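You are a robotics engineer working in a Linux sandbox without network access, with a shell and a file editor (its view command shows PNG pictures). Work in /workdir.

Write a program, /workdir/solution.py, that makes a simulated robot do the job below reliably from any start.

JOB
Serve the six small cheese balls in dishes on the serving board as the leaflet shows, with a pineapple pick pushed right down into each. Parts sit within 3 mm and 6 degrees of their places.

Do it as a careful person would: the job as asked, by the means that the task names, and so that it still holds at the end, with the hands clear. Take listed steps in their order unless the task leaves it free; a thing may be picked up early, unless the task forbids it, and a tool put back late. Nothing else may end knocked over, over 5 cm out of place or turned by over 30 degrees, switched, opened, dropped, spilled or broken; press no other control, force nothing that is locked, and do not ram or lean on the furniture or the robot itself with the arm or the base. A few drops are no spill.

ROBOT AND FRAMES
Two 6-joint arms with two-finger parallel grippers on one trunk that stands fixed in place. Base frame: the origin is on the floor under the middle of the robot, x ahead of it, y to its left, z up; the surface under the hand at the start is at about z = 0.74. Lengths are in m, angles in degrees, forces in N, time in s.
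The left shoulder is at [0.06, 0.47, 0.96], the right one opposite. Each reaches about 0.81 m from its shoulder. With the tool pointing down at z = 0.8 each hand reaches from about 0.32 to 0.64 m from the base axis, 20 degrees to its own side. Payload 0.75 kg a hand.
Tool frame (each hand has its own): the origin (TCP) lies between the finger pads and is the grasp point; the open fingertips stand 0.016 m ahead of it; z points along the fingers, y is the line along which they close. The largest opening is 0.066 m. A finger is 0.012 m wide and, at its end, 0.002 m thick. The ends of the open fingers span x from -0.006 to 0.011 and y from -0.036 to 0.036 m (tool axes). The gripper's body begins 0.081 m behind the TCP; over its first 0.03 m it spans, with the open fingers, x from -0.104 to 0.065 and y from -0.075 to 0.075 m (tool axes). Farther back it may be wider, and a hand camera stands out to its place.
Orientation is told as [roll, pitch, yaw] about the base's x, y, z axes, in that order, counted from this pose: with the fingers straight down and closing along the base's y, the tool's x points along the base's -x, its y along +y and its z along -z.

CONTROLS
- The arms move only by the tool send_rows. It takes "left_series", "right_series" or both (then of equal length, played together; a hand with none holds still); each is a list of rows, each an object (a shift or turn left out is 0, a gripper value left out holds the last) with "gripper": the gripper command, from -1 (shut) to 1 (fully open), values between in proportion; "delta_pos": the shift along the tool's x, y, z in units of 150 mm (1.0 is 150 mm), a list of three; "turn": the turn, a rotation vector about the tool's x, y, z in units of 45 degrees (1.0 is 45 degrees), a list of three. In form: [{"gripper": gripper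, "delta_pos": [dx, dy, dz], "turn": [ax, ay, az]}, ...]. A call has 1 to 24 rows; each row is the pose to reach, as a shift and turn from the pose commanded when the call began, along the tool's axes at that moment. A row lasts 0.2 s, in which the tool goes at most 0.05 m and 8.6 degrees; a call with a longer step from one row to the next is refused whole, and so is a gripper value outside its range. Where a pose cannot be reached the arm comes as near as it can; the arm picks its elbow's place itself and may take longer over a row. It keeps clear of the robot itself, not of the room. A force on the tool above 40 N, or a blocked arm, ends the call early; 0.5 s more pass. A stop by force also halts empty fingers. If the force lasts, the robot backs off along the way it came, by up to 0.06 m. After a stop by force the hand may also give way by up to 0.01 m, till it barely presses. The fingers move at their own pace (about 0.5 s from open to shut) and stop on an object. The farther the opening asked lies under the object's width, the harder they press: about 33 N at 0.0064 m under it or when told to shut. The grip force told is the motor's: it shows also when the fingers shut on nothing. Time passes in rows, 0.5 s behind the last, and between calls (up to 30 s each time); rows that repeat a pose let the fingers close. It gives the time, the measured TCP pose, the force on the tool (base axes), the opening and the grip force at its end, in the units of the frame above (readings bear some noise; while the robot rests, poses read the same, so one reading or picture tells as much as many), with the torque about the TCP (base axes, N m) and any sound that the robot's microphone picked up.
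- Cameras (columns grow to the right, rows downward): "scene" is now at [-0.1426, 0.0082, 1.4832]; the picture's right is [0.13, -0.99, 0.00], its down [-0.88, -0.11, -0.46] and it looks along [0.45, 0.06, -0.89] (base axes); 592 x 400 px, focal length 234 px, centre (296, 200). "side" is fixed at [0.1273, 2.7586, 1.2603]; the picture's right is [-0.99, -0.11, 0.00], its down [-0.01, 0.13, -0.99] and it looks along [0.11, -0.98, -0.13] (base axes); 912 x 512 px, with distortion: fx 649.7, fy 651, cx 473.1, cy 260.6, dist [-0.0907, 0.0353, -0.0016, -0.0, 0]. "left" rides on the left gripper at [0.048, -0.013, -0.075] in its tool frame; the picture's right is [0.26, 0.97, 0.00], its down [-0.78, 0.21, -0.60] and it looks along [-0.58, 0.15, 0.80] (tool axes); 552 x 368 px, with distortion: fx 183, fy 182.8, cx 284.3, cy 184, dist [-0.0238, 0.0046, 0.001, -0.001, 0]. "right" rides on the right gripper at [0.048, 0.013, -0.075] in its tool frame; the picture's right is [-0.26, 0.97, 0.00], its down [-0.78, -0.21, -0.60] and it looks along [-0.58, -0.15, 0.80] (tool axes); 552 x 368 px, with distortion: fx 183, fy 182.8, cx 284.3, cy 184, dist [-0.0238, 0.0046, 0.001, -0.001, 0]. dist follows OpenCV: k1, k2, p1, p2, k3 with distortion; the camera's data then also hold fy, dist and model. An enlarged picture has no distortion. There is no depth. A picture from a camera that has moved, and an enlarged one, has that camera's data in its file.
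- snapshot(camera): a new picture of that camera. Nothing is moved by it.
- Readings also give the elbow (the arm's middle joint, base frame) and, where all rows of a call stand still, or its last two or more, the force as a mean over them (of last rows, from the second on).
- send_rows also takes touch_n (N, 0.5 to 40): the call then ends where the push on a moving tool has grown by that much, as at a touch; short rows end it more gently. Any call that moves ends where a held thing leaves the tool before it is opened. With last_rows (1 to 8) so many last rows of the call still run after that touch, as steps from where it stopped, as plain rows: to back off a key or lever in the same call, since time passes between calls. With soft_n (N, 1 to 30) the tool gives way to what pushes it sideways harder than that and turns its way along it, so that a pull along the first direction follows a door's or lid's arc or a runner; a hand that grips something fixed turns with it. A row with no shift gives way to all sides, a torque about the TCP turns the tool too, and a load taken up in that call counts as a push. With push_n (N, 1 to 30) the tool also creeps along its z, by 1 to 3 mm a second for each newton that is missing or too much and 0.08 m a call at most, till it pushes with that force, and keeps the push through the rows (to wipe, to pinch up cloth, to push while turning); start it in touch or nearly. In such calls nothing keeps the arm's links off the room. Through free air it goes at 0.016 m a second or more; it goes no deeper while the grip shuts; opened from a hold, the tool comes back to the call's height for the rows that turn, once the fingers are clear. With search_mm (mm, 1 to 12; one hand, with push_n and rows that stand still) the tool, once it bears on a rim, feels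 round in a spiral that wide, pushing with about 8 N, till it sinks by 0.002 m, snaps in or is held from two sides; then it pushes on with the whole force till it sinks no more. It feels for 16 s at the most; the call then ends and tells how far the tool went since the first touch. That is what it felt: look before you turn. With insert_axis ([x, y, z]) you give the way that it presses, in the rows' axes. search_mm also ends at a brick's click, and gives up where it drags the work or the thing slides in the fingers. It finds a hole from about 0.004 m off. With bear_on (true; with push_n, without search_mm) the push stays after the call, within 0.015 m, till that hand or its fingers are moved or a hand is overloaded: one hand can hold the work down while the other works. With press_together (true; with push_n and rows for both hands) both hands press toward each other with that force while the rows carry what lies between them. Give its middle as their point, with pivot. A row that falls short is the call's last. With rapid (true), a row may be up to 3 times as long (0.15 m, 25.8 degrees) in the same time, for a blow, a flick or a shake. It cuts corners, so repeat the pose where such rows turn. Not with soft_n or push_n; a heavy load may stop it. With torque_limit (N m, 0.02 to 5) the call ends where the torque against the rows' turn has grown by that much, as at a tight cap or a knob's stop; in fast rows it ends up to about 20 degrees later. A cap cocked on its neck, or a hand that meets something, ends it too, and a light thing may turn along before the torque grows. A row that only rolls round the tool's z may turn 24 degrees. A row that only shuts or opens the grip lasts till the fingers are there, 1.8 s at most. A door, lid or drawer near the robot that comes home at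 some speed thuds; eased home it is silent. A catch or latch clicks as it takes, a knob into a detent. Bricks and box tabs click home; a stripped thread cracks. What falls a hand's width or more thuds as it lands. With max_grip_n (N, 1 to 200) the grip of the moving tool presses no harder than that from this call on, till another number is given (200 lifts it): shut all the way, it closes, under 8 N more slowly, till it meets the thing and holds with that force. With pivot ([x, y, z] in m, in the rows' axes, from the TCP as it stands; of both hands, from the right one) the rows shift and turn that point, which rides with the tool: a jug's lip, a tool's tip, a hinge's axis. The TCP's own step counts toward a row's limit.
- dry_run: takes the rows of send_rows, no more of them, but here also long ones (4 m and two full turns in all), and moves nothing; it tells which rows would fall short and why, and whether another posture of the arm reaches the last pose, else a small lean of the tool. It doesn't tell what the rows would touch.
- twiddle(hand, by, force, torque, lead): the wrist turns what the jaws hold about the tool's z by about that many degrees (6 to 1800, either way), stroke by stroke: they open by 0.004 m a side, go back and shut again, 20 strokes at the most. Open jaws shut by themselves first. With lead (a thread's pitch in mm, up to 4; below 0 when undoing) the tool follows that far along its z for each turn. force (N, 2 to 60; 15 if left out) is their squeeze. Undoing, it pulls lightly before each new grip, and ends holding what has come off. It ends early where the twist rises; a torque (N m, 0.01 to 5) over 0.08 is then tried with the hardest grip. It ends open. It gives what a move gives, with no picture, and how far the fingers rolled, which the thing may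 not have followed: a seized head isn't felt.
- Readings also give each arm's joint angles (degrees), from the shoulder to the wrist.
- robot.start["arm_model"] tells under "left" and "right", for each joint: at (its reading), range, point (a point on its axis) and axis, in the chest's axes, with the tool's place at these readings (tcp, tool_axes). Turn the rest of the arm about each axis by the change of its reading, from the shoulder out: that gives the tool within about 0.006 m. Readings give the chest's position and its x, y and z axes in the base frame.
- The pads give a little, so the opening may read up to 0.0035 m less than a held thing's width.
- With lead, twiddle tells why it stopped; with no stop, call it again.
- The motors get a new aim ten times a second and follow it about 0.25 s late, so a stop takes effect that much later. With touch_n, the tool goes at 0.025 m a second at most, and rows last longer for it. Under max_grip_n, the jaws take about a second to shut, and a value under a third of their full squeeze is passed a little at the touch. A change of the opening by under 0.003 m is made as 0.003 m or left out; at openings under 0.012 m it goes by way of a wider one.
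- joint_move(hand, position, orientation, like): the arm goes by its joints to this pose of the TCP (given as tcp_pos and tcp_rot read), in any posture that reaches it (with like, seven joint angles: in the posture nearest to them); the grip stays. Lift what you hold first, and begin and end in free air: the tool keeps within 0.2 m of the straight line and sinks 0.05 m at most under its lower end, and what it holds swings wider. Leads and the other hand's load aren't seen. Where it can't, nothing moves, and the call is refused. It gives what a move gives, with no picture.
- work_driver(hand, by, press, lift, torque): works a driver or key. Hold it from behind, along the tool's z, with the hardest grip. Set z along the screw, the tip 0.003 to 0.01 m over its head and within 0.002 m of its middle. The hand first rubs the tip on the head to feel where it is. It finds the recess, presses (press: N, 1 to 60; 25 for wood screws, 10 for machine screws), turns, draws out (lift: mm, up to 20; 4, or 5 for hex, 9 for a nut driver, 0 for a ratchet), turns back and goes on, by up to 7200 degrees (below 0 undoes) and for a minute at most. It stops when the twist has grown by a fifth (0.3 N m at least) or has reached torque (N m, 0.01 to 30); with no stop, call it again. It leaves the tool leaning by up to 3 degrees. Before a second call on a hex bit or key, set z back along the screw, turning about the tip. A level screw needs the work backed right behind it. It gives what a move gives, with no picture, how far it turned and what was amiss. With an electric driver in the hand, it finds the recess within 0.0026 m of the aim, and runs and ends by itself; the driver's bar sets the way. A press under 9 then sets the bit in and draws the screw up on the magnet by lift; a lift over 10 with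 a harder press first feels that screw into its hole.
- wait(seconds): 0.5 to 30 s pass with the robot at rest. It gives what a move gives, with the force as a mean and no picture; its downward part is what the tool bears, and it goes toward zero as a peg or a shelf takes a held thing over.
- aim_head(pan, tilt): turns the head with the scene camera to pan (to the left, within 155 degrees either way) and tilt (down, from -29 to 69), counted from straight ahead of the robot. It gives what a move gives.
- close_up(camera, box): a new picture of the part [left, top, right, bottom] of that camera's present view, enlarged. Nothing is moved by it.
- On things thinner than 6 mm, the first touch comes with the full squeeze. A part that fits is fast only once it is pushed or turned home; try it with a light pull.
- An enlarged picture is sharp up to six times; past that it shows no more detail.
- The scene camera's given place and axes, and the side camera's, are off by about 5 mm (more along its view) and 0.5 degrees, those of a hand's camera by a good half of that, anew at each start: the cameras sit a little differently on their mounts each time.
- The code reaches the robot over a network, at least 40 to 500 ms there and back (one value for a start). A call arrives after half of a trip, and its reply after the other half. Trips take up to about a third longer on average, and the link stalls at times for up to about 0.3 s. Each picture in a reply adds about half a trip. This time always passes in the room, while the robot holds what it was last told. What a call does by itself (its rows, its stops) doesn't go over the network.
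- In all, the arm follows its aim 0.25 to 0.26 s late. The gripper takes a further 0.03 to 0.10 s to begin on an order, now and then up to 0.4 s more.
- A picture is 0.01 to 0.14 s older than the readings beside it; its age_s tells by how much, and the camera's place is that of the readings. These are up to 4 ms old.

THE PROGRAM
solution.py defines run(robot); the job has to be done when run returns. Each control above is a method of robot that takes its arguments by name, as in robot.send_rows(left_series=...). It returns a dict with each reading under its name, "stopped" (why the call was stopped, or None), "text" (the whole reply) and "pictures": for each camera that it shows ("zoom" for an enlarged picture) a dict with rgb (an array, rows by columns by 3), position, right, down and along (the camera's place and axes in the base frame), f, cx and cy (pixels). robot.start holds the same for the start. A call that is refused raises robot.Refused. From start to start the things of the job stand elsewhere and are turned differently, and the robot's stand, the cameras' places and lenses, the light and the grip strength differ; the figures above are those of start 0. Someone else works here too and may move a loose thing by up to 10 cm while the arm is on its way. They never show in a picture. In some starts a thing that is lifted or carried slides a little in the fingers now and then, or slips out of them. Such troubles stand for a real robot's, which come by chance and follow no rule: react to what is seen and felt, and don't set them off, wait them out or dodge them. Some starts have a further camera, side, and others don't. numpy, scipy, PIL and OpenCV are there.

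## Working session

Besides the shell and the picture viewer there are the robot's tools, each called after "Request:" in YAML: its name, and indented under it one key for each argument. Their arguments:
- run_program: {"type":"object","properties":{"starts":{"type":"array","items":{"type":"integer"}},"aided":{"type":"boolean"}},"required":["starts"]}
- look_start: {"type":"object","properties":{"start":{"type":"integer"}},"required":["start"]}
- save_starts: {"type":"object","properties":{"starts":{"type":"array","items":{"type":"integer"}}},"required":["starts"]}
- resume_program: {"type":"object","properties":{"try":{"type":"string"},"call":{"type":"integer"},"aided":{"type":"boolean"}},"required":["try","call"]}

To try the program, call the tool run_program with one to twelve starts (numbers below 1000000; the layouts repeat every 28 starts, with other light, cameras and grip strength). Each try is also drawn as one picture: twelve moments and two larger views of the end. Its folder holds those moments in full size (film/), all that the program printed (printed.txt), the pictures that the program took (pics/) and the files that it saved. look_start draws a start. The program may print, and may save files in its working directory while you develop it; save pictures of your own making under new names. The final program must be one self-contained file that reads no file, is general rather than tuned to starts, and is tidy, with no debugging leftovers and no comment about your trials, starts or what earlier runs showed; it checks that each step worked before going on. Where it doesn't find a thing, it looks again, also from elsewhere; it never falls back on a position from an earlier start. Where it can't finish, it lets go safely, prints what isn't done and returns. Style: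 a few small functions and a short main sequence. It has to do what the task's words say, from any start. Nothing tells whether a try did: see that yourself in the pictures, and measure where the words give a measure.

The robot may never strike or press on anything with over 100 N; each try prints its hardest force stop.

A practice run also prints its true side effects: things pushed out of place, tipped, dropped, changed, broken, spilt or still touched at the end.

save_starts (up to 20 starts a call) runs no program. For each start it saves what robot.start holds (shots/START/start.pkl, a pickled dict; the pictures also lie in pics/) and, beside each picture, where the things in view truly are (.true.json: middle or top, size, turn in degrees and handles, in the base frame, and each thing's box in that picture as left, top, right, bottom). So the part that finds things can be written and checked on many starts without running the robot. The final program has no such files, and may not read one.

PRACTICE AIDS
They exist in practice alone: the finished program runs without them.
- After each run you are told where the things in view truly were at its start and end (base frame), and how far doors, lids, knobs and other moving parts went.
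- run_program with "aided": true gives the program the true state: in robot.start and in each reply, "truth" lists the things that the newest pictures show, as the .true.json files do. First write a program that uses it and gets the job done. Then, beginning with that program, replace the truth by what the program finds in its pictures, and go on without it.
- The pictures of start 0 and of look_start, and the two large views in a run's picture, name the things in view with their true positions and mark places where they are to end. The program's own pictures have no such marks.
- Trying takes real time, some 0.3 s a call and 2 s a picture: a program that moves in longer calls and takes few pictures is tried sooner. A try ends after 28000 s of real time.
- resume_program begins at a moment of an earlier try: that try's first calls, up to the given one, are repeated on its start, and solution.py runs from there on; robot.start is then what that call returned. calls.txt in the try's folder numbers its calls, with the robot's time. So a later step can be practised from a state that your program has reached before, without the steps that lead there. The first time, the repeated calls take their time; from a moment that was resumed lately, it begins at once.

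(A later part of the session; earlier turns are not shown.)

```bash
cd /workdir; mkdir -p dev; cat > dev/tab.py <<'E'
import json,glob,pickle,os
for s in range(28):
    if not os.path.exists(f'shots/{s}'): continue
    T={}
    for f in glob.glob(f'shots/{s}/pics/*.true.json'):
        for t in json.load(open(f))['things']:
            T[(t['name'],tuple(t['centre']))]=t
    d=pickle.load(open(f'shots/{s}/start.pkl','rb'))
    print('==',s,list(d['pictures']),d['left_tcp_pos'],d['right_tcp_pos'],d['head pan, tilt'],d['pictures']['scene']['f'],d['pictures']['left']['f'], d['pictures']['left']['rgb'].shape)
    names=sorted(set(k[0] for k in T))
    for n in names:
        L=[t for k,t in T.items() if k[0]==n]
        print('  ',n,L[0]['size'],L[0]['foot_top_z'],[(t['centre'][0],t['centre'][1]) for t in L], L[0]['yaw'])
E
python3 dev/tab.py
```

```text
== 0 ['scene', 'right', 'left', 'side'] [0.2864, -0.0233, 0.9551] [0.3174, -0.46, 1.0174] [7.3, 62.9] 234.3 183.0 (368, 552, 3)
   chive cheese ball [0.037, 0.037, 0.032] [0.746, 0.778] [(0.376, -0.239), (0.378, -0.307)] -88.0
   paprika cheese ball [0.037, 0.037, 0.032] [0.746, 0.778] [(0.306, -0.31), (0.309, -0.378)] -88.0
   pecan cheese ball [0.037, 0.037, 0.032] [0.746, 0.778] [(0.304, -0.242), (0.381, -0.375)] -88.0
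   pineapple pick [0.018, 0.018, 0.061] [0.745, 0.806] [(0.496, -0.225), (0.488, -0.27), (0.48, -0.314)] -100.0
   serving board [0.31, 0.16, 0.018] [0.74, 0.758] [(0.341, 0.031)] -96.0
   tasting dish [0.055, 0.055, 0.018] [0.74, 0.758] [(0.263, 0.339), (0.313, 0.243), (0.444, 0.366), (0.408, 0.241), (0.659, 0.32), (0.547, 0.132)] -157.0
== 1 ['scene', 'right', 'left', 'side'] [0.2869, -0.0213, 0.9823] [0.3884, -0.3741, 1.0803] [1.5, 56.8] 254.1 183.0 (368, 552, 3)
   chive cheese ball [0.037, 0.037, 0.032] [0.746, 0.778] [(0.399, -0.207), (0.388, -0.274)] -99.0
   paprika cheese ball [0.037, 0.037, 0.032] [0.746, 0.778] [(0.317, -0.263), (0.307, -0.33)] -99.0
   pecan cheese ball [0.037, 0.037, 0.032] [0.746, 0.778] [(0.328, -0.196), (0.378, -0.341)] -99.0
   pineapple pick [0.018, 0.018, 0.061] [0.745, 0.806] [(0.557, -0.166), (0.564, -0.211), (0.57, -0.255)] -82.0
   serving board [0.31, 0.16, 0.018] [0.74, 0.758] [(0.43, 0.02)] -90.0
   tasting dish [0.055, 0.055, 0.018] [0.74, 0.758] [(0.293, 0.33), (0.281, 0.08), (0.44, 0.309), (0.415, 0.226), (0.565, 0.276), (0.577, 0.118)] 49.0
== 2 ['scene', 'right', 'left', 'side'] [0.3513, 0.0042, 0.955] [0.3217, -0.2665, 1.0621] [3.2, 45.0] 263.6 183.0 (368, 552, 3)
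   chive cheese ball [0.037, 0.037, 0.032] [0.746, 0.778] [(0.399, -0.202), (0.398, -0.27)] -91.0
   paprika cheese ball [0.037, 0.037, 0.032] [0.746, 0.778] [(0.326, -0.268), (0.324, -0.336)] -91.0
   pecan cheese ball [0.037, 0.037, 0.032] [0.746, 0.778] [(0.327, -0.2), (0.396, -0.338)] -91.0
   pineapple pick [0.018, 0.018, 0.061] [0.745, 0.806] [(0.558, -0.113), (0.549, -0.158), (0.54, -0.202)] -101.0
   serving board [0.31, 0.16, 0.018] [0.74, 0.758] [(0.45, 0.07)] 0.0
   tasting dish [0.055, 0.055, 0.018] [0.74, 0.758] [(0.286, 0.372), (0.288, 0.215), (0.406, 0.443), (0.404, 0.294), (0.507, 0.427), (0.591, 0.21)] -61.0
== 3 ['scene', 'right', 'left', 'side'] [0.3495, 0.0363, 0.9553] [0.3612, -0.3443, 1.0118] [1.1, 51.6] 273.6 183.0 (368, 552, 3)
   chive cheese ball [0.037, 0.037, 0.032] [0.746, 0.778] [(0.37, -0.205), (0.364, -0.273)] -95.0
   paprika cheese ball [0.037, 0.037, 0.032] [0.746, 0.778] [(0.293, -0.267), (0.287, -0.335)] -95.0
   pecan cheese ball [0.037, 0.037, 0.032] [0.746, 0.778] [(0.298, -0.199), (0.359, -0.341)] -95.0
   pineapple pick [0.018, 0.018, 0.061] [0.745, 0.806] [(0.564, -0.202), (0.56, -0.247), (0.556, -0.292)] -95.0
   serving board [0.31, 0.16, 0.018] [0.74, 0.758] [(0.425, 0.085)] 24.0
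   tasting dish [0.055, 0.055, 0.018] [0.74, 0.758] [(0.356, 0.396), (0.305, 0.31), (0.469, 0.355), (0.436, 0.269), (0.471, 0.454), (0.652, 0.252)] -94.0
== 4 ['scene', 'right', 'left', 'side'] [0.2872, 0.002, 0.9509] [0.3315, -0.3483, 0.9967] [-4.6, 50.2] 247.7 183.0 (368, 552, 3)
   chive cheese ball [0.037, 0.037, 0.032] [0.746, 0.778] [(0.391, -0.204), (0.398, -0.272)] -84.0
   paprika cheese ball [0.037, 0.037, 0.032] [0.746, 0.778] [(0.326, -0.279), (0.333, -0.346)] -84.0
   pecan cheese ball [0.037, 0.037, 0.032] [0.746, 0.778] [(0.32, -0.211), (0.404, -0.339)] -84.0
   pineapple pick [0.018, 0.018, 0.061] [0.745, 0.806] [(0.557, -0.142), (0.557, -0.187), (0.557, -0.232)] -90.0
   serving board [0.31, 0.16, 0.018] [0.74, 0.758] [(0.413, 0.026)] -88.0
   tasting dish [0.055, 0.055, 0.018] [0.74, 0.758] [(0.379, 0.481), (0.324, 0.234), (0.307, 0.33), (0.448, 0.228), (0.673, 0.368), (0.524, 0.325)] 71.0
== 5 ['scene', 'right', 'left', 'side'] [0.2873, 0.0116, 1.0373] [0.3873, -0.2931, 1.0391] [6.0, 61.4] 267.0 183.0 (368, 552, 3)
   chive cheese ball [0.037, 0.037, 0.032] [0.746, 0.778] [(0.364, -0.146), (0.393, -0.208)] -65.0
   paprika cheese ball [0.037, 0.037, 0.032] [0.746, 0.778] [(0.327, -0.237), (0.355, -0.299)] -65.0
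   pecan cheese ball [0.037, 0.037, 0.032] [0.746, 0.778] [(0.299, -0.176), (0.421, -0.269)] -65.0
   pineapple pick [0.018, 0.018, 0.061] [0.745, 0.806] [(0.525, -0.134), (0.53, -0.179), (0.535, -0.223)] -83.0
   serving board [0.31, 0.16, 0.018] [0.74, 0.758] [(0.424, 0.062)] -170.0
   tasting dish [0.055, 0.055, 0.018] [0.74, 0.758] [(0.273, 0.393), (0.326, 0.296), (0.495, 0.484), (0.4, 0.248), (0.542, 0.368), (0.541, 0.283)] -89.0
== 6 ['scene', 'right', 'left', 'side'] [0.3513, 0.0104, 0.9551] [0.3126, -0.36, 1.0243] [3.6, 63.7] 248.1 183.0 (368, 552, 3)
   chive cheese ball [0.037, 0.037, 0.032] [0.746, 0.778] [(0.406, -0.165), (0.41, -0.232)] -87.0
   paprika cheese ball [0.037, 0.037, 0.032] [0.746, 0.778] [(0.339, -0.237), (0.343, -0.304)] -87.0
   pecan cheese ball [0.037, 0.037, 0.032] [0.746, 0.778] [(0.335, -0.169), (0.414, -0.3)] -87.0
   pineapple pick [0.018, 0.018, 0.061] [0.745, 0.806] [(0.513, -0.195), (0.527, -0.237), (0.541, -0.28)] -72.0
   serving board [0.31, 0.16, 0.018] [0.74, 0.758] [(0.419, 0.028)] 152.0
   tasting dish [0.055, 0.055, 0.018] [0.74, 0.758] [(0.297, 0.417), (0.305, 0.322), (0.45, 0.406), (0.386, 0.235), (0.579, 0.362), (0.496, 0.255)] -88.0
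== 7 ['scene', 'right', 'left', 'side'] [0.287, -0.0166, 0.982] [0.3708, -0.4525, 1.078] [-14.3, 60.8] 275.2 183.0 (368, 552, 3)
   chive cheese ball [0.037, 0.037, 0.032] [0.746, 0.778] [(0.348, -0.302), (0.321, -0.364)] -113.0
   paprika cheese ball [0.037, 0.037, 0.032] [0.746, 0.778] [(0.255, -0.336), (0.228, -0.398)] -113.0
   pecan cheese ball [0.037, 0.037, 0.032] [0.746, 0.778] [(0.282, -0.273), (0.294, -0.427)] -113.0
   pineapple pick [0.018, 0.018, 0.061] [0.745, 0.806] [(0.5, -0.234), (0.489, -0.278), (0.479, -0.322)] -104.0
   serving board [0.31, 0.16, 0.018] [0.74, 0.758] [(0.38, -0.03)] -90.0
   tasting dish [0.055, 0.055, 0.018] [0.74, 0.758] [(0.271, 0.287), (0.225, 0.182), (0.447, 0.257), (0.316, 0.181), (0.446, 0.362), (0.527, 0.136)] 164.0
== 8 ['scene', 'right', 'left', 'side'] [0.2872, 0.0209, 1.0518] [0.408, -0.3777, 0.9818] [9.7, 50.4] 275.6 183.0 (368, 552, 3)
   chive cheese ball [0.037, 0.037, 0.032] [0.746, 0.778] [(0.517, -0.231), (0.487, -0.292)] -116.0
   paprika cheese ball [0.037, 0.037, 0.032] [0.746, 0.778] [(0.422, -0.26), (0.392, -0.321)] -116.0
   pecan cheese ball [0.037, 0.037, 0.032] [0.746, 0.778] [(0.453, -0.199), (0.457, -0.353)] -116.0
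   pineapple pick [0.018, 0.018, 0.061] [0.745, 0.806] [(0.651, -0.156), (0.643, -0.2), (0.634, -0.245)] -101.0
   serving board [0.31, 0.16, 0.018] [0.74, 0.758] [(0.502, 0.052)] -34.0
   tasting dish [0.055, 0.055, 0.018] [0.74, 0.758] [(0.421, 0.411), (0.41, 0.289), (0.529, 0.419), (0.515, 0.304), (0.746, 0.291), (0.628, 0.322)] 61.0
== 9 ['scene', 'right', 'left', 'side'] [0.2867, -0.0066, 0.9506] [0.3503, -0.3409, 1.0265] [0.2, 58.8] 229.4 183.0 (368, 552, 3)
   chive cheese ball [0.037, 0.037, 0.032] [0.746, 0.778] [(0.338, -0.219), (0.366, -0.281)] -65.0
   paprika cheese ball [0.037, 0.037, 0.032] [0.746, 0.778] [(0.301, -0.311), (0.329, -0.373)] -65.0
   pecan cheese ball [0.037, 0.037, 0.032] [0.746, 0.778] [(0.272, -0.249), (0.395, -0.342)] -65.0
   pineapple pick [0.018, 0.018, 0.061] [0.745, 0.806] [(0.604, -0.161), (0.602, -0.206), (0.6, -0.251)] -93.0
   serving board [0.31, 0.16, 0.018] [0.74, 0.758] [(0.376, 0.029)] -101.0
   tasting dish [0.055, 0.055, 0.018] [0.74, 0.758] [(0.266, 0.461), (0.307, 0.308), (0.369, 0.4), (0.415, 0.257), (0.499, 0.384), (0.722, 0.293)] 127.0
== 10 ['scene', 'right', 'left', 'side'] [0.3511, -0.0164, 0.955] [0.3171, -0.3186, 0.9901] [-4.1, 51.2] 293.6 183.0 (368, 552, 3)
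   chive cheese ball [0.037, 0.037, 0.032] [0.746, 0.778] [(0.35, -0.178), (0.368, -0.243)] -75.0
   paprika cheese ball [0.037, 0.037, 0.032] [0.746, 0.778] [(0.299, -0.262), (0.317, -0.328)] -75.0
   pecan cheese ball [0.037, 0.037, 0.032] [0.746, 0.778] [(0.281, -0.196), (0.386, -0.309)] -75.0
   pineapple pick [0.018, 0.018, 0.061] [0.745, 0.806] [(0.5, -0.17), (0.507, -0.215), (0.514, -0.259)] -81.0
   serving board [0.31, 0.16, 0.018] [0.74, 0.758] [(0.426, 0.021)] 17.0
   tasting dish [0.055, 0.055, 0.018] [0.74, 0.758] [(0.275, 0.377), (0.284, 0.265), (0.402, 0.378), (0.444, 0.227), (0.574, 0.443), (0.565, 0.22)] -90.0
== 11 ['scene', 'right', 'left', 'side'] [0.352, 0.0043, 0.9743] [0.3897, -0.3926, 1.0746] [3.0, 45.5] 233.8 183.0 (368, 552, 3)
   chive cheese ball [0.037, 0.037, 0.032] [0.746, 0.778] [(0.359, -0.242), (0.363, -0.309)] -87.0
   paprika cheese ball [0.037, 0.037, 0.032] [0.746, 0.778] [(0.291, -0.313), (0.294, -0.381)] -87.0
   pecan cheese ball [0.037, 0.037, 0.032] [0.746, 0.778] [(0.287, -0.245), (0.366, -0.377)] -87.0
   pineapple pick [0.018, 0.018, 0.061] [0.745, 0.806] [(0.466, -0.204), (0.476, -0.248), (0.486, -0.292)] -77.0
   serving board [0.31, 0.16, 0.018] [0.74, 0.758] [(0.378, 0.016)] -93.0
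   tasting dish [0.055, 0.055, 0.018] [0.74, 0.758] [(0.354, 0.454), (0.311, 0.267), (0.481, 0.364), (0.465, 0.247), (0.446, 0.478), (0.603, 0.295)] 173.0
== 12 ['scene', 'right', 'left', 'side'] [0.3516, -0.019, 0.9545] [0.4231, -0.4174, 0.9818] [3.7, 49.3] 250.8 183.0 (368, 552, 3)
   chive cheese ball [0.037, 0.037, 0.032] [0.746, 0.778] [(0.4, -0.167), (0.383, -0.233)] -105.0
   paprika cheese ball [0.037, 0.037, 0.032] [0.746, 0.778] [(0.313, -0.214), (0.296, -0.28)] -105.0
   pecan cheese ball [0.037, 0.037, 0.032] [0.746, 0.778] [(0.33, -0.148), (0.365, -0.298)] -105.0
   pineapple pick [0.018, 0.018, 0.061] [0.745, 0.806] [(0.609, -0.182), (0.594, -0.224), (0.579, -0.266)] -110.0
   serving board [0.31, 0.16, 0.018] [0.74, 0.758] [(0.43, 0.041)] 6.0
   tasting dish [0.055, 0.055, 0.018] [0.74, 0.758] [(0.263, 0.407), (0.376, 0.365), (0.387, 0.49), (0.389, 0.214), (0.519, 0.341), (0.488, 0.253)] -89.0
== 13 ['scene', 'right', 'left', 'side'] [0.3509, 0.0276, 0.9799] [0.4013, -0.3506, 0.9937] [0.9, 42.5] 288.1 183.0 (368, 552, 3)
   chive cheese ball [0.037, 0.037, 0.032] [0.746, 0.778] [(0.517, -0.23), (0.485, -0.29)] -118.0
   paprika cheese ball [0.037, 0.037, 0.032] [0.746, 0.778] [(0.421, -0.257), (0.389, -0.317)] -118.0
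   pecan cheese ball [0.037, 0.037, 0.032] [0.746, 0.778] [(0.453, -0.197), (0.453, -0.35)] -118.0
   pineapple pick [0.018, 0.018, 0.061] [0.745, 0.806] [(0.635, -0.188), (0.636, -0.233), (0.636, -0.278)] -89.0
   serving board [0.31, 0.16, 0.018] [0.74, 0.758] [(0.528, 0.038)] -26.0
   tasting dish [0.055, 0.055, 0.018] [0.74, 0.758] [(0.501, 0.329), (0.401, 0.274), (0.553, 0.424), (0.584, 0.237), (0.608, 0.323), (0.719, 0.323)] 118.0
== 14 ['scene', 'right', 'left', 'side'] [0.3515, -0.0021, 0.9548] [0.3054, -0.332, 0.9811] [-9.3, 49.9] 258.6 183.0 (368, 552, 3)
   chive cheese ball [0.037, 0.037, 0.032] [0.746, 0.778] [(0.35, -0.178), (0.339, -0.245)] -99.0
   paprika cheese ball [0.037, 0.037, 0.032] [0.746, 0.778] [(0.268, -0.234), (0.258, -0.301)] -99.0
   pecan cheese ball [0.037, 0.037, 0.032] [0.746, 0.778] [(0.279, -0.167), (0.329, -0.312)] -99.0
   pineapple pick [0.018, 0.018, 0.061] [0.745, 0.806] [(0.459, -0.152), (0.465, -0.196), (0.471, -0.241)] -83.0
   serving board [0.31, 0.16, 0.018] [0.74, 0.758] [(0.369, 0.002)] -9.0
   tasting dish [0.055, 0.055, 0.018] [0.74, 0.758] [(0.276, 0.328), (0.286, 0.247), (0.383, 0.365), (0.399, 0.174), (0.514, 0.342), (0.513, 0.227)] -76.0
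== 15 ['scene', 'right', 'left', 'side'] [0.2851, -0.037, 0.9545] [0.2963, -0.3828, 1.0697] [0.3, 54.3] 230.6 183.0 (368, 552, 3)
   chive cheese ball [0.037, 0.037, 0.032] [0.746, 0.778] [(0.355, -0.237), (0.36, -0.305)] -86.0
   paprika cheese ball [0.037, 0.037, 0.032] [0.746, 0.778] [(0.288, -0.31), (0.294, -0.378)] -86.0
   pecan cheese ball [0.037, 0.037, 0.032] [0.746, 0.778] [(0.283, -0.242), (0.365, -0.373)] -86.0
   pineapple pick [0.018, 0.018, 0.061] [0.745, 0.806] [(0.518, -0.139), (0.518, -0.229), (0.519, -0.274)] -90.0
   serving board [0.31, 0.16, 0.018] [0.74, 0.758] [(0.411, 0.035)] -9.0
   tasting dish [0.055, 0.055, 0.018] [0.74, 0.758] [(0.352, 0.4), (0.299, 0.288), (0.469, 0.391), (0.433, 0.259), (0.592, 0.338), (0.644, 0.212)] -87.0
== 16 ['scene', 'right', 'left', 'side'] [0.3516, -0.0021, 0.9549] [0.3723, -0.429, 1.0276] [6.0, 48.1] 262.3 183.0 (368, 552, 3)
   chive cheese ball [0.037, 0.037, 0.032] [0.746, 0.778] [(0.327, -0.243), (0.348, -0.308)] -72.0
   paprika cheese ball [0.037, 0.037, 0.032] [0.746, 0.778] [(0.28, -0.33), (0.301, -0.395)] -72.0
   pecan cheese ball [0.037, 0.037, 0.032] [0.746, 0.778] [(0.259, -0.266), (0.369, -0.373)] -72.0
   pineapple pick [0.018, 0.018, 0.061] [0.745, 0.806] [(0.536, -0.157), (0.525, -0.201), (0.515, -0.245)] -104.0
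   serving board [0.31, 0.16, 0.018] [0.74, 0.758] [(0.408, 0.038)] 22.0
   tasting dish [0.055, 0.055, 0.018] [0.74, 0.758] [(0.259, 0.454), (0.297, 0.269), (0.392, 0.384), (0.453, 0.216), (0.391, 0.514), (0.56, 0.241)] -147.0
== 17 ['scene', 'right', 'left', 'side'] [0.3514, 0.012, 0.9552] [0.3293, -0.3101, 0.9878] [8.4, 46.3] 298.4 183.0 (368, 552, 3)
   chive cheese ball [0.037, 0.037, 0.032] [0.746, 0.778] [(0.358, -0.241), (0.383, -0.305)] -69.0
   paprika cheese ball [0.037, 0.037, 0.032] [0.746, 0.778] [(0.315, -0.331), (0.34, -0.394)] -69.0
   pecan cheese ball [0.037, 0.037, 0.032] [0.746, 0.778] [(0.291, -0.267), (0.407, -0.368)] -69.0
   pineapple pick [0.018, 0.018, 0.061] [0.745, 0.806] [(0.55, -0.167), (0.548, -0.212), (0.546, -0.257)] -92.0
   serving board [0.31, 0.16, 0.018] [0.74, 0.758] [(0.415, 0.048)] -126.0
   tasting dish [0.055, 0.055, 0.018] [0.74, 0.758] [(0.291, 0.355), (0.319, 0.272), (0.418, 0.432), (0.419, 0.324), (0.508, 0.437), (0.516, 0.303)] -1.0
== 18 ['scene', 'right', 'left', 'side'] [0.2882, -0.0149, 1.0345] [0.4498, -0.3834, 1.052] [6.4, 50.9] 222.8 183.0 (368, 552, 3)
   chive cheese ball [0.037, 0.037, 0.032] [0.746, 0.778] [(0.338, -0.168), (0.36, -0.233)] -71.0
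   paprika cheese ball [0.037, 0.037, 0.032] [0.746, 0.778] [(0.292, -0.256), (0.314, -0.321)] -71.0
   pecan cheese ball [0.037, 0.037, 0.032] [0.746, 0.778] [(0.27, -0.192), (0.382, -0.297)] -71.0
   pineapple pick [0.018, 0.018, 0.061] [0.745, 0.806] [(0.559, -0.134), (0.543, -0.176), (0.527, -0.218)] -111.0
   serving board [0.31, 0.16, 0.018] [0.74, 0.758] [(0.419, 0.061)] 32.0
   tasting dish [0.055, 0.055, 0.018] [0.74, 0.758] [(0.249, 0.355), (0.346, 0.277), (0.374, 0.421), (0.436, 0.301), (0.589, 0.389), (0.62, 0.275)] 7.0
== 19 ['scene', 'right', 'left', 'side'] [0.2866, -0.0168, 0.9553] [0.255, -0.4002, 1.085] [-6.0, 58.2] 258.1 183.0 (368, 552, 3)
   chive cheese ball [0.037, 0.037, 0.032] [0.746, 0.778] [(0.395, -0.282), (0.383, -0.349)] -100.0
   paprika cheese ball [0.037, 0.037, 0.032] [0.746, 0.778] [(0.312, -0.336), (0.3, -0.403)] -100.0
   pecan cheese ball [0.037, 0.037, 0.032] [0.746, 0.778] [(0.324, -0.269), (0.371, -0.416)] -100.0
   pineapple pick [0.018, 0.018, 0.061] [0.745, 0.806] [(0.491, -0.177), (0.498, -0.221), (0.506, -0.266)] -80.0
   serving board [0.31, 0.16, 0.018] [0.74, 0.758] [(0.356, 0.037)] 6.0
   tasting dish [0.055, 0.055, 0.018] [0.74, 0.758] [(0.264, 0.316), (0.224, 0.186), (0.351, 0.349), (0.412, 0.192), (0.492, 0.399), (0.499, 0.219)] 173.0
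== 20 ['scene', 'right', 'left', 'side'] [0.3508, 0.0227, 0.9795] [0.3347, -0.4024, 1.0034] [-6.0, 54.8] 274.3 183.0 (368, 552, 3)
   chive cheese ball [0.037, 0.037, 0.032] [0.746, 0.778] [(0.439, -0.217), (0.436, -0.285)] -92.0
   paprika cheese ball [0.037, 0.037, 0.032] [0.746, 0.778] [(0.364, -0.282), (0.361, -0.35)] -92.0
   pecan cheese ball [0.037, 0.037, 0.032] [0.746, 0.778] [(0.367, -0.214), (0.433, -0.353)] -92.0
   pineapple pick [0.018, 0.018, 0.061] [0.745, 0.806] [(0.605, -0.219), (0.591, -0.262), (0.576, -0.304)] -109.0
   serving board [0.31, 0.16, 0.018] [0.74, 0.758] [(0.486, 0.053)] 133.0
   tasting dish [0.055, 0.055, 0.018] [0.74, 0.758] [(0.366, 0.434), (0.375, 0.338), (0.58, 0.393), (0.5, 0.295), (0.779, 0.367), (0.598, 0.306)] 146.0
== 21 ['scene', 'right', 'left', 'side'] [0.3511, 0.0205, 0.9826] [0.4102, -0.374, 1.0145] [11.5, 50.7] 271.2 183.0 (368, 552, 3)
   chive cheese ball [0.037, 0.037, 0.032] [0.746, 0.778] [(0.399, -0.189), (0.405, -0.257)] -85.0
   paprika cheese ball [0.037, 0.037, 0.032] [0.746, 0.778] [(0.333, -0.263), (0.338, -0.33)] -85.0
   pecan cheese ball [0.037, 0.037, 0.032] [0.746, 0.778] [(0.327, -0.195), (0.41, -0.325)] -85.0
   pineapple pick [0.018, 0.018, 0.061] [0.745, 0.806] [(0.561, -0.154), (0.557, -0.199), (0.552, -0.244)] -96.0
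   serving board [0.31, 0.16, 0.018] [0.74, 0.758] [(0.441, 0.008)] -15.0
   tasting dish [0.055, 0.055, 0.018] [0.74, 0.758] [(0.276, 0.348), (0.292, 0.209), (0.381, 0.432), (0.435, 0.23), (0.623, 0.354), (0.564, 0.215)] -96.0
== 22 ['scene', 'right', 'left', 'side'] [0.3511, 0.0244, 0.9933] [0.4003, -0.4399, 1.0005] [-4.0, 67.2] 234.5 183.0 (368, 552, 3)
   chive cheese ball [0.037, 0.037, 0.032] [0.746, 0.778] [(0.319, -0.15), (0.341, -0.214)] -71.0
   paprika cheese ball [0.037, 0.037, 0.032] [0.746, 0.778] [(0.273, -0.237), (0.295, -0.302)] -71.0
   pecan cheese ball [0.037, 0.037, 0.032] [0.746, 0.778] [(0.251, -0.173), (0.363, -0.279)] -71.0
   pineapple pick [0.018, 0.018, 0.061] [0.745, 0.806] [(0.458, -0.165), (0.464, -0.21), (0.469, -0.254)] -83.0
   serving board [0.31, 0.16, 0.018] [0.74, 0.758] [(0.393, 0.074)] -169.0
   tasting dish [0.055, 0.055, 0.018] [0.74, 0.758] [(0.246, 0.447), (0.267, 0.253), (0.312, 0.354), (0.348, 0.233), (0.432, 0.505), (0.413, 0.356)] 62.0
== 23 ['scene', 'right', 'left', 'side'] [0.3512, -0.0163, 0.9545] [0.3042, -0.3834, 0.9858] [1.9, 52.8] 291.2 183.0 (368, 552, 3)
   chive cheese ball [0.037, 0.037, 0.032] [0.746, 0.778] [(0.326, -0.205), (0.353, -0.267)] -67.0
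   paprika cheese ball [0.037, 0.037, 0.032] [0.746, 0.778] [(0.287, -0.296), (0.314, -0.358)] -67.0
   pecan cheese ball [0.037, 0.037, 0.032] [0.746, 0.778] [(0.26, -0.234), (0.38, -0.33)] -67.0
   pineapple pick [0.018, 0.018, 0.061] [0.745, 0.806] [(0.523, -0.216), (0.516, -0.26), (0.508, -0.305)] -99.0
   serving board [0.31, 0.16, 0.018] [0.74, 0.758] [(0.396, 0.028)] 175.0
   tasting dish [0.055, 0.055, 0.018] [0.74, 0.758] [(0.318, 0.458), (0.294, 0.185), (0.368, 0.313), (0.449, 0.195), (0.608, 0.398), (0.556, 0.216)] 131.0
== 24 ['scene', 'right', 'left', 'side'] [0.3514, -0.0027, 0.9553] [0.3363, -0.3855, 1.0078] [7.9, 50.8] 279.1 183.0 (368, 552, 3)
   chive cheese ball [0.037, 0.037, 0.032] [0.746, 0.778] [(0.403, -0.178), (0.394, -0.246)] -97.0
   paprika cheese ball [0.037, 0.037, 0.032] [0.746, 0.778] [(0.323, -0.236), (0.314, -0.304)] -97.0
   pecan cheese ball [0.037, 0.037, 0.032] [0.746, 0.778] [(0.331, -0.169), (0.385, -0.313)] -97.0
   pineapple pick [0.018, 0.018, 0.061] [0.745, 0.806] [(0.542, -0.177), (0.539, -0.222), (0.536, -0.267)] -94.0
   serving board [0.31, 0.16, 0.018] [0.74, 0.758] [(0.421, 0.043)] -148.0
   tasting dish [0.055, 0.055, 0.018] [0.74, 0.758] [(0.267, 0.422), (0.365, 0.248), (0.395, 0.399), (0.553, 0.249), (0.466, 0.284), (0.528, 0.384)] 110.0
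== 25 ['scene', 'right', 'left', 'side'] [0.2838, -0.0414, 0.9494] [0.3505, -0.4626, 1.0527] [9.0, 53.0] 282.2 183.0 (368, 552, 3)
   chive cheese ball [0.037, 0.037, 0.032] [0.746, 0.778] [(0.395, -0.275), (0.378, -0.341)] -105.0
   paprika cheese ball [0.037, 0.037, 0.032] [0.746, 0.778] [(0.308, -0.322), (0.29, -0.388)] -105.0
   pecan cheese ball [0.037, 0.037, 0.032] [0.746, 0.778] [(0.326, -0.256), (0.36, -0.406)] -105.0
   pineapple pick [0.018, 0.018, 0.061] [0.745, 0.806] [(0.607, -0.158), (0.589, -0.199), (0.572, -0.241)] -113.0
   serving board [0.31, 0.16, 0.018] [0.74, 0.758] [(0.349, 0.011)] -97.0
   tasting dish [0.055, 0.055, 0.018] [0.74, 0.758] [(0.277, 0.378), (0.217, 0.235), (0.395, 0.399), (0.316, 0.237), (0.502, 0.333), (0.49, 0.236)] -58.0
== 26 ['scene', 'right', 'left', 'side'] [0.3514, -0.0092, 0.9547] [0.2976, -0.3691, 0.9865] [14.8, 63.7] 222.2 183.0 (368, 552, 3)
   chive cheese ball [0.037, 0.037, 0.032] [0.746, 0.778] [(0.315, -0.255), (0.342, -0.318)] -67.0
   paprika cheese ball [0.037, 0.037, 0.032] [0.746, 0.778] [(0.276, -0.346), (0.302, -0.409)] -67.0
   pecan cheese ball [0.037, 0.037, 0.032] [0.746, 0.778] [(0.249, -0.284), (0.368, -0.381)] -67.0
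   pineapple pick [0.018, 0.018, 0.061] [0.745, 0.806] [(0.489, -0.107), (0.487, -0.152), (0.484, -0.197)] -93.0
   serving board [0.31, 0.16, 0.018] [0.74, 0.758] [(0.346, 0.022)] -179.0
   tasting dish [0.055, 0.055, 0.018] [0.74, 0.758] [(0.239, 0.406), (0.218, 0.18), (0.342, 0.392), (0.326, 0.231), (0.493, 0.386), (0.461, 0.206)] 114.0
== 27 ['scene', 'right', 'left', 'side'] [0.3497, 0.0327, 0.9549] [0.4296, -0.4192, 1.0575] [-9.0, 60.6] 273.1 183.0 (368, 552, 3)
   chive cheese ball [0.037, 0.037, 0.032] [0.746, 0.778] [(0.36, -0.138), (0.37, -0.205)] -81.0
   paprika cheese ball [0.037, 0.037, 0.032] [0.746, 0.778] [(0.299, -0.216), (0.309, -0.283)] -81.0
   pecan cheese ball [0.037, 0.037, 0.032] [0.746, 0.778] [(0.289, -0.149), (0.38, -0.273)] -81.0
   pineapple pick [0.018, 0.018, 0.061] [0.745, 0.806] [(0.492, -0.12), (0.486, -0.164), (0.48, -0.209)] -98.0
   serving board [0.31, 0.16, 0.018] [0.74, 0.758] [(0.422, 0.023)] 2.0
   tasting dish [0.055, 0.055, 0.018] [0.74, 0.758] [(0.295, 0.343), (0.342, 0.187), (0.462, 0.355), (0.466, 0.192), (0.561, 0.391), (0.546, 0.275)] 162.0
```

```bash
cd /workdir; cat > solution.py <<'E'
import numpy as np, time, os, sys
from scipy.spatial.transform import Rotation as Ro
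R0=np.diag([-1.,1,-1])
def rot(rpy): return Ro.from_euler('xyz',rpy,degrees=True).as_matrix()@R0
def run(robot):
    print(os.getcwd(), sys.version, os.listdir('.'), os.path.exists('/workdir/dev'))
    s=robot.start
    print([k for k in s])
    print(s.get('truth'))
    r=robot.joint_move(hand='left',position=[0.25,0.55,1.05],orientation=[0,0,0])
    print(r['text']); print(list(r['pictures']))
    r=robot.send_rows(right_series=[{'delta_pos':[0.1,-0.1,0]},{'delta_pos':[0.2,-0.2,0]}])
    print(r['text']); print(list(r['pictures']))
    r=robot.aim_head(pan=0,tilt=45)
    print(r['text']); print(list(r['pictures']))
    c=r['pictures']['scene']
    def px(p):
        d=np.array(p)-c['position']; z=d@c['along']
        return c['cx']+c['f']*(d@c['right'])/z, c['cy']+c['f']*(d@c['down'])/z
    for p,w in [((0.78,0.02,0.88),70),((0.78,0.02,0.88),45),((0.35,0.03,0.75),60),((0.48,-0.32,0.77),50),((0.34,-0.3,0.76),45),((0.35,0.28,0.75),50)]:
        u,v=px(p)
        r=robot.close_up(camera='scene',box=[int(u-w),int(v-w*0.7),int(u+w),int(v+w*0.7)])
        z=r['pictures']['zoom']
        print(r['text'],{a:(b if a!='rgb' else b.shape) for a,b in z.items()})
E
```

```text
(no output)
```

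Request:
run_program:
  starts: [0]
  aided: true

```text
start 0: the program crashed; ended at 5 s after 3 calls; force stops 0; side effects: none; picture: runs/004_start0/film.png
truly, at the start (base frame, m): serving board middle [0.341, 0.031, 0.749], turned -96.0 degrees; tasting dish middle [0.263, 0.339, 0.749], turned -157.0 degrees; pecan cheese ball middle [0.304, -0.242, 0.762], turned -88.0 degrees; tasting dish middle [0.313, 0.243, 0.749], turned -76.0 degrees; chive cheese ball middle [0.376, -0.239, 0.762], turned -88.0 degrees; tasting dish middle [0.444, 0.366, 0.749], turned 106.0 degrees; paprika cheese ball middle [0.306, -0.31, 0.762], turned -88.0 degrees; tasting dish middle [0.408, 0.241, 0.749], turned -96.0 degrees; paprika cheese ball middle [0.309, -0.378, 0.762], turned -88.0 degrees; tasting dish middle [0.659, 0.32, 0.749], turned 166.0 degrees; pecan cheese ball middle [0.381, -0.375, 0.762], turned -88.0 degrees; tasting dish middle [0.547, 0.132, 0.749], turned -150.0 degrees; chive cheese ball middle [0.378, -0.307, 0.762], turned -88.0 degrees; pineapple pick middle [0.496, -0.225, 0.775], turned -100.0 degrees; pineapple pick middle [0.488, -0.27, 0.775], turned -100.0 degrees; pineapple pick middle [0.48, -0.314, 0.775], turned -100.0 degrees
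truly, at the end (base frame, m): serving board middle [0.341, 0.031, 0.749], turned -96.0 degrees; tasting dish middle [0.263, 0.339, 0.749], turned -157.0 degrees; pecan cheese ball middle [0.304, -0.242, 0.762], turned -88.0 degrees; tasting dish middle [0.313, 0.243, 0.749], turned -76.0 degrees; chive cheese ball middle [0.376, -0.239, 0.762], turned -88.0 degrees; tasting dish middle [0.444, 0.366, 0.749], turned 106.0 degrees; paprika cheese ball middle [0.306, -0.31, 0.762], turned -88.0 degrees; tasting dish middle [0.408, 0.241, 0.749], turned -96.0 degrees; paprika cheese ball middle [0.309, -0.378, 0.762], turned -88.0 degrees; tasting dish middle [0.659, 0.32, 0.749], turned 166.0 degrees; pecan cheese ball middle [0.381, -0.375, 0.762], turned -88.0 degrees; tasting dish middle [0.547, 0.132, 0.749], turned -150.0 degrees; chive cheese ball middle [0.378, -0.307, 0.762], turned -88.0 degrees; pineapple pick middle [0.496, -0.225, 0.775], turned -100.0 degrees; pineapple pick middle [0.488, -0.27, 0.775], turned -100.0 degrees; pineapple pick middle [0.48, -0.314, 0.775], turned -100.0 degrees
ft_ft_torque: [-0.04, 0.36, 0.01]
left_grip_width: 0.0659
left_grip_force: 0.0
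left_joint angles: [-22.8, -28.2, 0.0, 119.2, 0.0, 90.0, -22.9]
left_elbow: [-0.0231, 0.4349, 1.2519]
right_tcp_pos: [0.3174, -0.4599, 1.0174]
right_tcp_rot: [0.1, 0.7, 0.1]
right_wrist_force: [1.0, 0.5, 0.1]
right_ft_torque: [-0.04, 0.2, 0.0]
right_grip_width: 0.0659
right_grip_force: 0.0
right_joint angles: [2.1, -18.0, 0.0, 116.9, 0.1, 81.8, 2.0]
right_elbow: [0.0241, -0.471, 1.264]
chest position: [0.0001, -0.0002, 0.9601]
chest axes: [[1.0, 0.0001, 0.0], [-0.0001, 1.0, 0.0], [0.0, 0.0, 1.0]]
head pan, tilt: [7.3, 62.9]
[]
time: 3.6
left_tcp_pos: [0.2505, 0.5501, 1.0473]
left_tcp_rot: [-0.4, 0.9, -0.1]
left_wrist_force: [6.7, 3.1, 5.5]
left_ft_torque: [-0.05, 0.35, 0.01]
left_grip_width: 0.0659
left_grip_force: 0.1
left_joint angles: [-22.8, -28.3, 0.0, 119.3, 0.0, 90.0, -22.9]
left_elbow: [-0.0231, 0.4349, 1.2519]
right_tcp_pos: [0.2895, -0.4894, 1.0185]
right_tcp_rot: [0.1, 0.3, 0.0]
right_wrist_force: [8.0, -1.0, 1.4]
right_ft_torque: [-0.12, -0.29, -0.01]
right_grip_width: 0.0659
right_grip_force: 0.1
right_joint angles: [-4.8, -23.6, 0.0, 121.3, 0.0, 82.6, -4.9]
right_elbow: [-0.0051, -0.4651, 1.259]
right joints allow a turn about the tool's z of: [180.0, -170.0]
chest position: [0.0001, -0.0002, 0.9601]
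chest axes: [[1.0, 0.0, 0.0], [0.0, 1.0, 0.0], [0.0, 0.0, 1.0]]
head pan, tilt: [7.3, 62.9]
[]
time: 5.0
left_tcp_pos: [0.2504, 0.55, 1.0471]
left_tcp_rot: [-0.4, 0.9, -0.1]
left_wrist_force: [6.8, 2.3, 3.7]
left_ft_torque: [-0.03, 0.32, 0.0]
left_grip_width: 0.0659
left_grip_force: 0.2
left_joint angles: [-22.8, -28.3, 0.0, 119.3, 0.0, 90.0, -22.9]
left_elbow: [-0.0231, 0.4349, 1.2519]
right_tcp_pos: [0.289, -0.4892, 1.0182]
right_tcp_rot: [0.1, 0.5, 0.0]
right_wrist_force: [6.2, 1.0, 1.7]
right_ft_torque: [-0.08, -0.25, 0.01]
right_grip_width: 0.0659
right_grip_force: 0.1
right_joint angles: [-4.8, -23.6, 0.0, 121.4, 0.0, 82.7, -4.9]
right_elbow: [-0.0048, -0.4639, 1.2589]
chest position: [0.0001, -0.0002, 0.9601]
chest axes: [[1.0, 0.0, 0.0], [0.0, 1.0, 0.0], [0.0, 0.0, 1.0]]
head pan, tilt: [0.0, 45.1]
[]
Traceback (most recent call last):
  File "solution.py", line 16, in run
    c=r['pictures']['scene']
      ~~~~~~~~~~~~~^^^^^^^^^
KeyError: 'scene'
```

```bash
cd /workdir; head -c 1500 runs/004_start0/printed.txt; ls -R runs/004_start0; cat runs/004_start0/calls.txt; sed -i "s/    c=r\['pictures'\]\['scene'\]/    c=robot.snapshot(camera='scene')['pictures']['scene']/; s/print(r\['text'\]); print(list(r\['pictures'\]))/pass/; s/print(r\['text'\],/print(/; /print(s.get('truth'))/d" solution.py
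```

```text
/workdir/runs/004_start0 3.13.15 (main, Aug  5 2026, 12:25:43) [GCC 15.3.0] ['.link', 'solution.py', 'printed.txt', 'pics'] True
['stopped', 'text', 'time', 'left_tcp_pos', 'left_tcp_rot', 'left_wrist_force', 'left_ft_torque', 'left_grip_width', 'left_grip_force', 'left_joint angles', 'left_elbow', 'right_tcp_pos', 'right_tcp_rot', 'right_wrist_force', 'right_ft_torque', 'right_grip_width', 'right_grip_force', 'right_joint angles', 'right_elbow', 'chest position', 'chest axes', 'head pan, tilt', 'truth', 'pictures', 'arm_model']
[{'name': 'serving board', 'centre': [0.341, 0.031, 0.749], 'size': [0.31, 0.16, 0.018], 'yaw': -96.0, 'tilt': 0, 'foot_top_z': [0.74, 0.758]}, {'name': 'tasting dish', 'centre': [0.263, 0.339, 0.749], 'size': [0.055, 0.055, 0.018], 'yaw': -157.0, 'tilt': 0, 'foot_top_z': [0.74, 0.758]}, {'name': 'pecan cheese ball', 'centre': [0.304, -0.242, 0.762], 'size': [0.037, 0.037, 0.032], 'yaw': -88.0, 'tilt': 0, 'foot_top_z': [0.746, 0.778]}, {'name': 'tasting dish', 'centre': [0.313, 0.243, 0.749], 'size': [0.055, 0.055, 0.018], 'yaw': -76.0, 'tilt': 0, 'foot_top_z': [0.74, 0.758]}, {'name': 'chive cheese ball', 'centre': [0.376, -0.239, 0.762], 'size': [0.037, 0.037, 0.032], 'yaw': -88.0, 'tilt': 0, 'foot_top_z': [0.746, 0.778]}, {'name': 'tasting dish', 'centre': [0.444, 0.366, 0.749], 'size': [0.055, 0.055, 0.018], 'yaw': 106.0, 'tilt': 0, 'foot_top_z': [0.74, 0.758]}, {'name': 'paprika cheese ball', 'centre': [0.306, -0.31, 0.762], 'size': [0.037, 0.037runs/004_start0:
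calls.txt
film
film.png
pics
printed.txt
solution.py

runs/004_start0/film:
00_0s.png
01_0s.png
02_0s.png
03_5s.png
04_5s.png
05_5s.png
06_5s.png
07_5s.png
08_5s.png
09_5s.png
10_5s.png
11_5s.png

runs/004_start0/pics:
000_left.json
000_left.png
000_right.json
000_right.png
000_scene.json
000_scene.png
000_side.json
000_side.png
1 2.6 s joint_move
2 3.6 s send_rows
3 5.0 s aim_head
```

Request:
run_program:
  starts: [0]
  aided: true

```text
start 0: the program ran to its end; ended at 7 s after 10 calls; force stops 0; side effects: none; picture: runs/005_start0/film.png
truly, at the start (base frame, m): serving board middle [0.341, 0.031, 0.749], turned -96.0 degrees; tasting dish middle [0.263, 0.339, 0.749], turned -157.0 degrees; pecan cheese ball middle [0.304, -0.242, 0.762], turned -88.0 degrees; tasting dish middle [0.313, 0.243, 0.749], turned -76.0 degrees; chive cheese ball middle [0.376, -0.239, 0.762], turned -88.0 degrees; tasting dish middle [0.444, 0.366, 0.749], turned 106.0 degrees; paprika cheese ball middle [0.306, -0.31, 0.762], turned -88.0 degrees; tasting dish middle [0.408, 0.241, 0.749], turned -96.0 degrees; paprika cheese ball middle [0.309, -0.378, 0.762], turned -88.0 degrees; tasting dish middle [0.659, 0.32, 0.749], turned 166.0 degrees; pecan cheese ball middle [0.381, -0.375, 0.762], turned -88.0 degrees; tasting dish middle [0.547, 0.132, 0.749], turned -150.0 degrees; chive cheese ball middle [0.378, -0.307, 0.762], turned -88.0 degrees; pineapple pick middle [0.496, -0.225, 0.775], turned -100.0 degrees; pineapple pick middle [0.488, -0.27, 0.775], turned -100.0 degrees; pineapple pick middle [0.48, -0.314, 0.775], turned -100.0 degrees
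truly, at the end (base frame, m): serving board middle [0.341, 0.031, 0.749], turned -96.0 degrees; tasting dish middle [0.263, 0.339, 0.749], turned -157.0 degrees; pecan cheese ball middle [0.304, -0.242, 0.762], turned -88.0 degrees; tasting dish middle [0.313, 0.243, 0.749], turned -76.0 degrees; chive cheese ball middle [0.376, -0.239, 0.762], turned -88.0 degrees; tasting dish middle [0.444, 0.366, 0.749], turned 106.0 degrees; paprika cheese ball middle [0.306, -0.31, 0.762], turned -88.0 degrees; tasting dish middle [0.408, 0.241, 0.749], turned -96.0 degrees; paprika cheese ball middle [0.309, -0.378, 0.762], turned -88.0 degrees; tasting dish middle [0.659, 0.32, 0.749], turned 166.0 degrees; pecan cheese ball middle [0.381, -0.375, 0.762], turned -88.0 degrees; tasting dish middle [0.547, 0.132, 0.749], turned -150.0 degrees; chive cheese ball middle [0.378, -0.307, 0.762], turned -88.0 degrees; pineapple pick middle [0.496, -0.225, 0.775], turned -100.0 degrees; pineapple pick middle [0.488, -0.27, 0.775], turned -100.0 degrees; pineapple pick middle [0.48, -0.314, 0.775], turned -100.0 degrees
/workdir/runs/005_start0 3.13.15 (main, Aug  5 2026, 12:25:43) [GCC 15.3.0] ['.link', 'solution.py', 'printed.txt', 'pics'] True
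['stopped', 'text', 'time', 'left_tcp_pos', 'left_tcp_rot', 'left_wrist_force', 'left_ft_torque', 'left_grip_width', 'left_grip_force', 'left_joint angles', 'left_elbow', 'right_tcp_pos', 'right_tcp_rot', 'right_wrist_force', 'right_ft_torque', 'right_grip_width', 'right_grip_force', 'right_joint angles', 'right_elbow', 'chest position', 'chest axes', 'head pan, tilt', 'truth', 'pictures', 'arm_model']
{'position': array([-1.2320e-01, -1.0000e-04,  1.5064e+00]), 'right': array([-8.e-04, -1.e+00,  0.e+00]), 'down': array([-7.082e-01,  6.000e-04, -7.060e-01]), 'along': array([ 7.060e-01, -6.000e-04, -7.082e-01]), 'f': 956.4, 'cx': 316.4, 'cy': 375.5, 'age_s': 0.052, 'rgb': (400, 592, 3)}
{'position': array([-1.2320e-01, -1.0000e-04,  1.5064e+00]), 'right': array([-8.e-04, -1.e+00,  0.e+00]), 'down': array([-7.082e-01,  6.000e-04, -7.060e-01]), 'along': array([ 7.060e-01, -6.000e-04, -7.082e-01]), 'f': 1487.7, 'cx': 327.7, 'cy': 476.2, 'age_s': 0.051, 'rgb': (400, 592, 3)}
{'position': array([-1.2320e-01, -1.0000e-04,  1.5064e+00]), 'right': array([-8.e-04, -1.e+00,  0.e+00]), 'down': array([-7.082e-01,  6.000e-04, -7.060e-01]), 'along': array([ 7.060e-01, -6.000e-04, -7.082e-01]), 'f': 1115.8, 'cx': 338.9, 'cy': -52.4, 'age_s': 0.051, 'rgb': (400, 592, 3)}
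{'position': array([-1.2320e-01, -1.0000e-04,  1.5064e+00]), 'right': array([-8.e-04, -1.e+00,  0.e+00]), 'down': array([-7.082e-01,  6.000e-04, -7.060e-01]), 'along': array([ 7.060e-01, -6.000e-04, -7.082e-01]), 'f': 1338.9, 'cx': -149.7, 'cy': 74.3, 'age_s': 0.051, 'rgb': (400, 592, 3)}
{'position': array([-1.2320e-01, -1.0000e-04,  1.5064e+00]), 'right': array([-8.e-04, -1.e+00,  0.e+00]), 'down': array([-7.082e-01,  6.000e-04, -7.060e-01]), 'along': array([ 7.060e-01, -6.000e-04, -7.082e-01]), 'f': 1487.7, 'cx': -224.6, 'cy': -139.7, 'age_s': 0.051, 'rgb': (400, 592, 3)}
{'position': array([-1.2320e-01, -1.0000e-04,  1.5064e+00]), 'right': array([-8.e-04, -1.e+00,  0.e+00]), 'down': array([-7.082e-01,  6.000e-04, -7.060e-01]), 'along': array([ 7.060e-01, -6.000e-04, -7.082e-01]), 'f': 1338.9, 'cx': 730.3, 'cy': -102.9, 'age_s': 0.051, 'rgb': (400, 592, 3)}
```

```bash
cd /workdir; ls runs/005_start0/pics; cat > dev/mont.py <<'E'
import sys,cv2,numpy as np
# mont.py out cols scale files...
out=sys.argv[1]; cols=int(sys.argv[2]); sc=float(sys.argv[3]); fs=sys.argv[4:]
ims=[cv2.imread(f) for f in fs]
ims=[cv2.resize(i,None,fx=sc,fy=sc,interpolation=cv2.INTER_CUBIC if sc>1 else cv2.INTER_AREA) for i in ims]
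h=max(i.shape[0] for i in ims); w=max(i.shape[1] for i in ims)
rows=(len(ims)+cols-1)//cols
M=np.zeros((rows*h,cols*w,3),np.uint8)
for k,i in enumerate(ims):
    i=i.copy(); cv2.putText(i,'/'.join(fs[k].split('/')[-3:]).replace('pics/','')[-30:],(3,12),0,0.4,(0,255,255),1)
    M[(k//cols)*h:(k//cols)*h+i.shape[0],(k%cols)*w:(k%cols)*w+i.shape[1]]=i
cv2.imwrite(out,M)
E
python3 dev/mont.py /tmp/m.png 3 1 runs/005_start0/pics/*zoom*.png
```

```text
000_left.json
000_left.png
000_right.json
000_right.png
000_scene.json
000_scene.png
000_side.json
000_side.png
005_scene.json
005_scene.png
006_zoom.json
006_zoom.png
007_zoom.json
007_zoom.png
008_zoom.json
008_zoom.png
009_zoom.json
009_zoom.png
010_zoom.json
010_zoom.png
011_zoom.json
011_zoom.png
```

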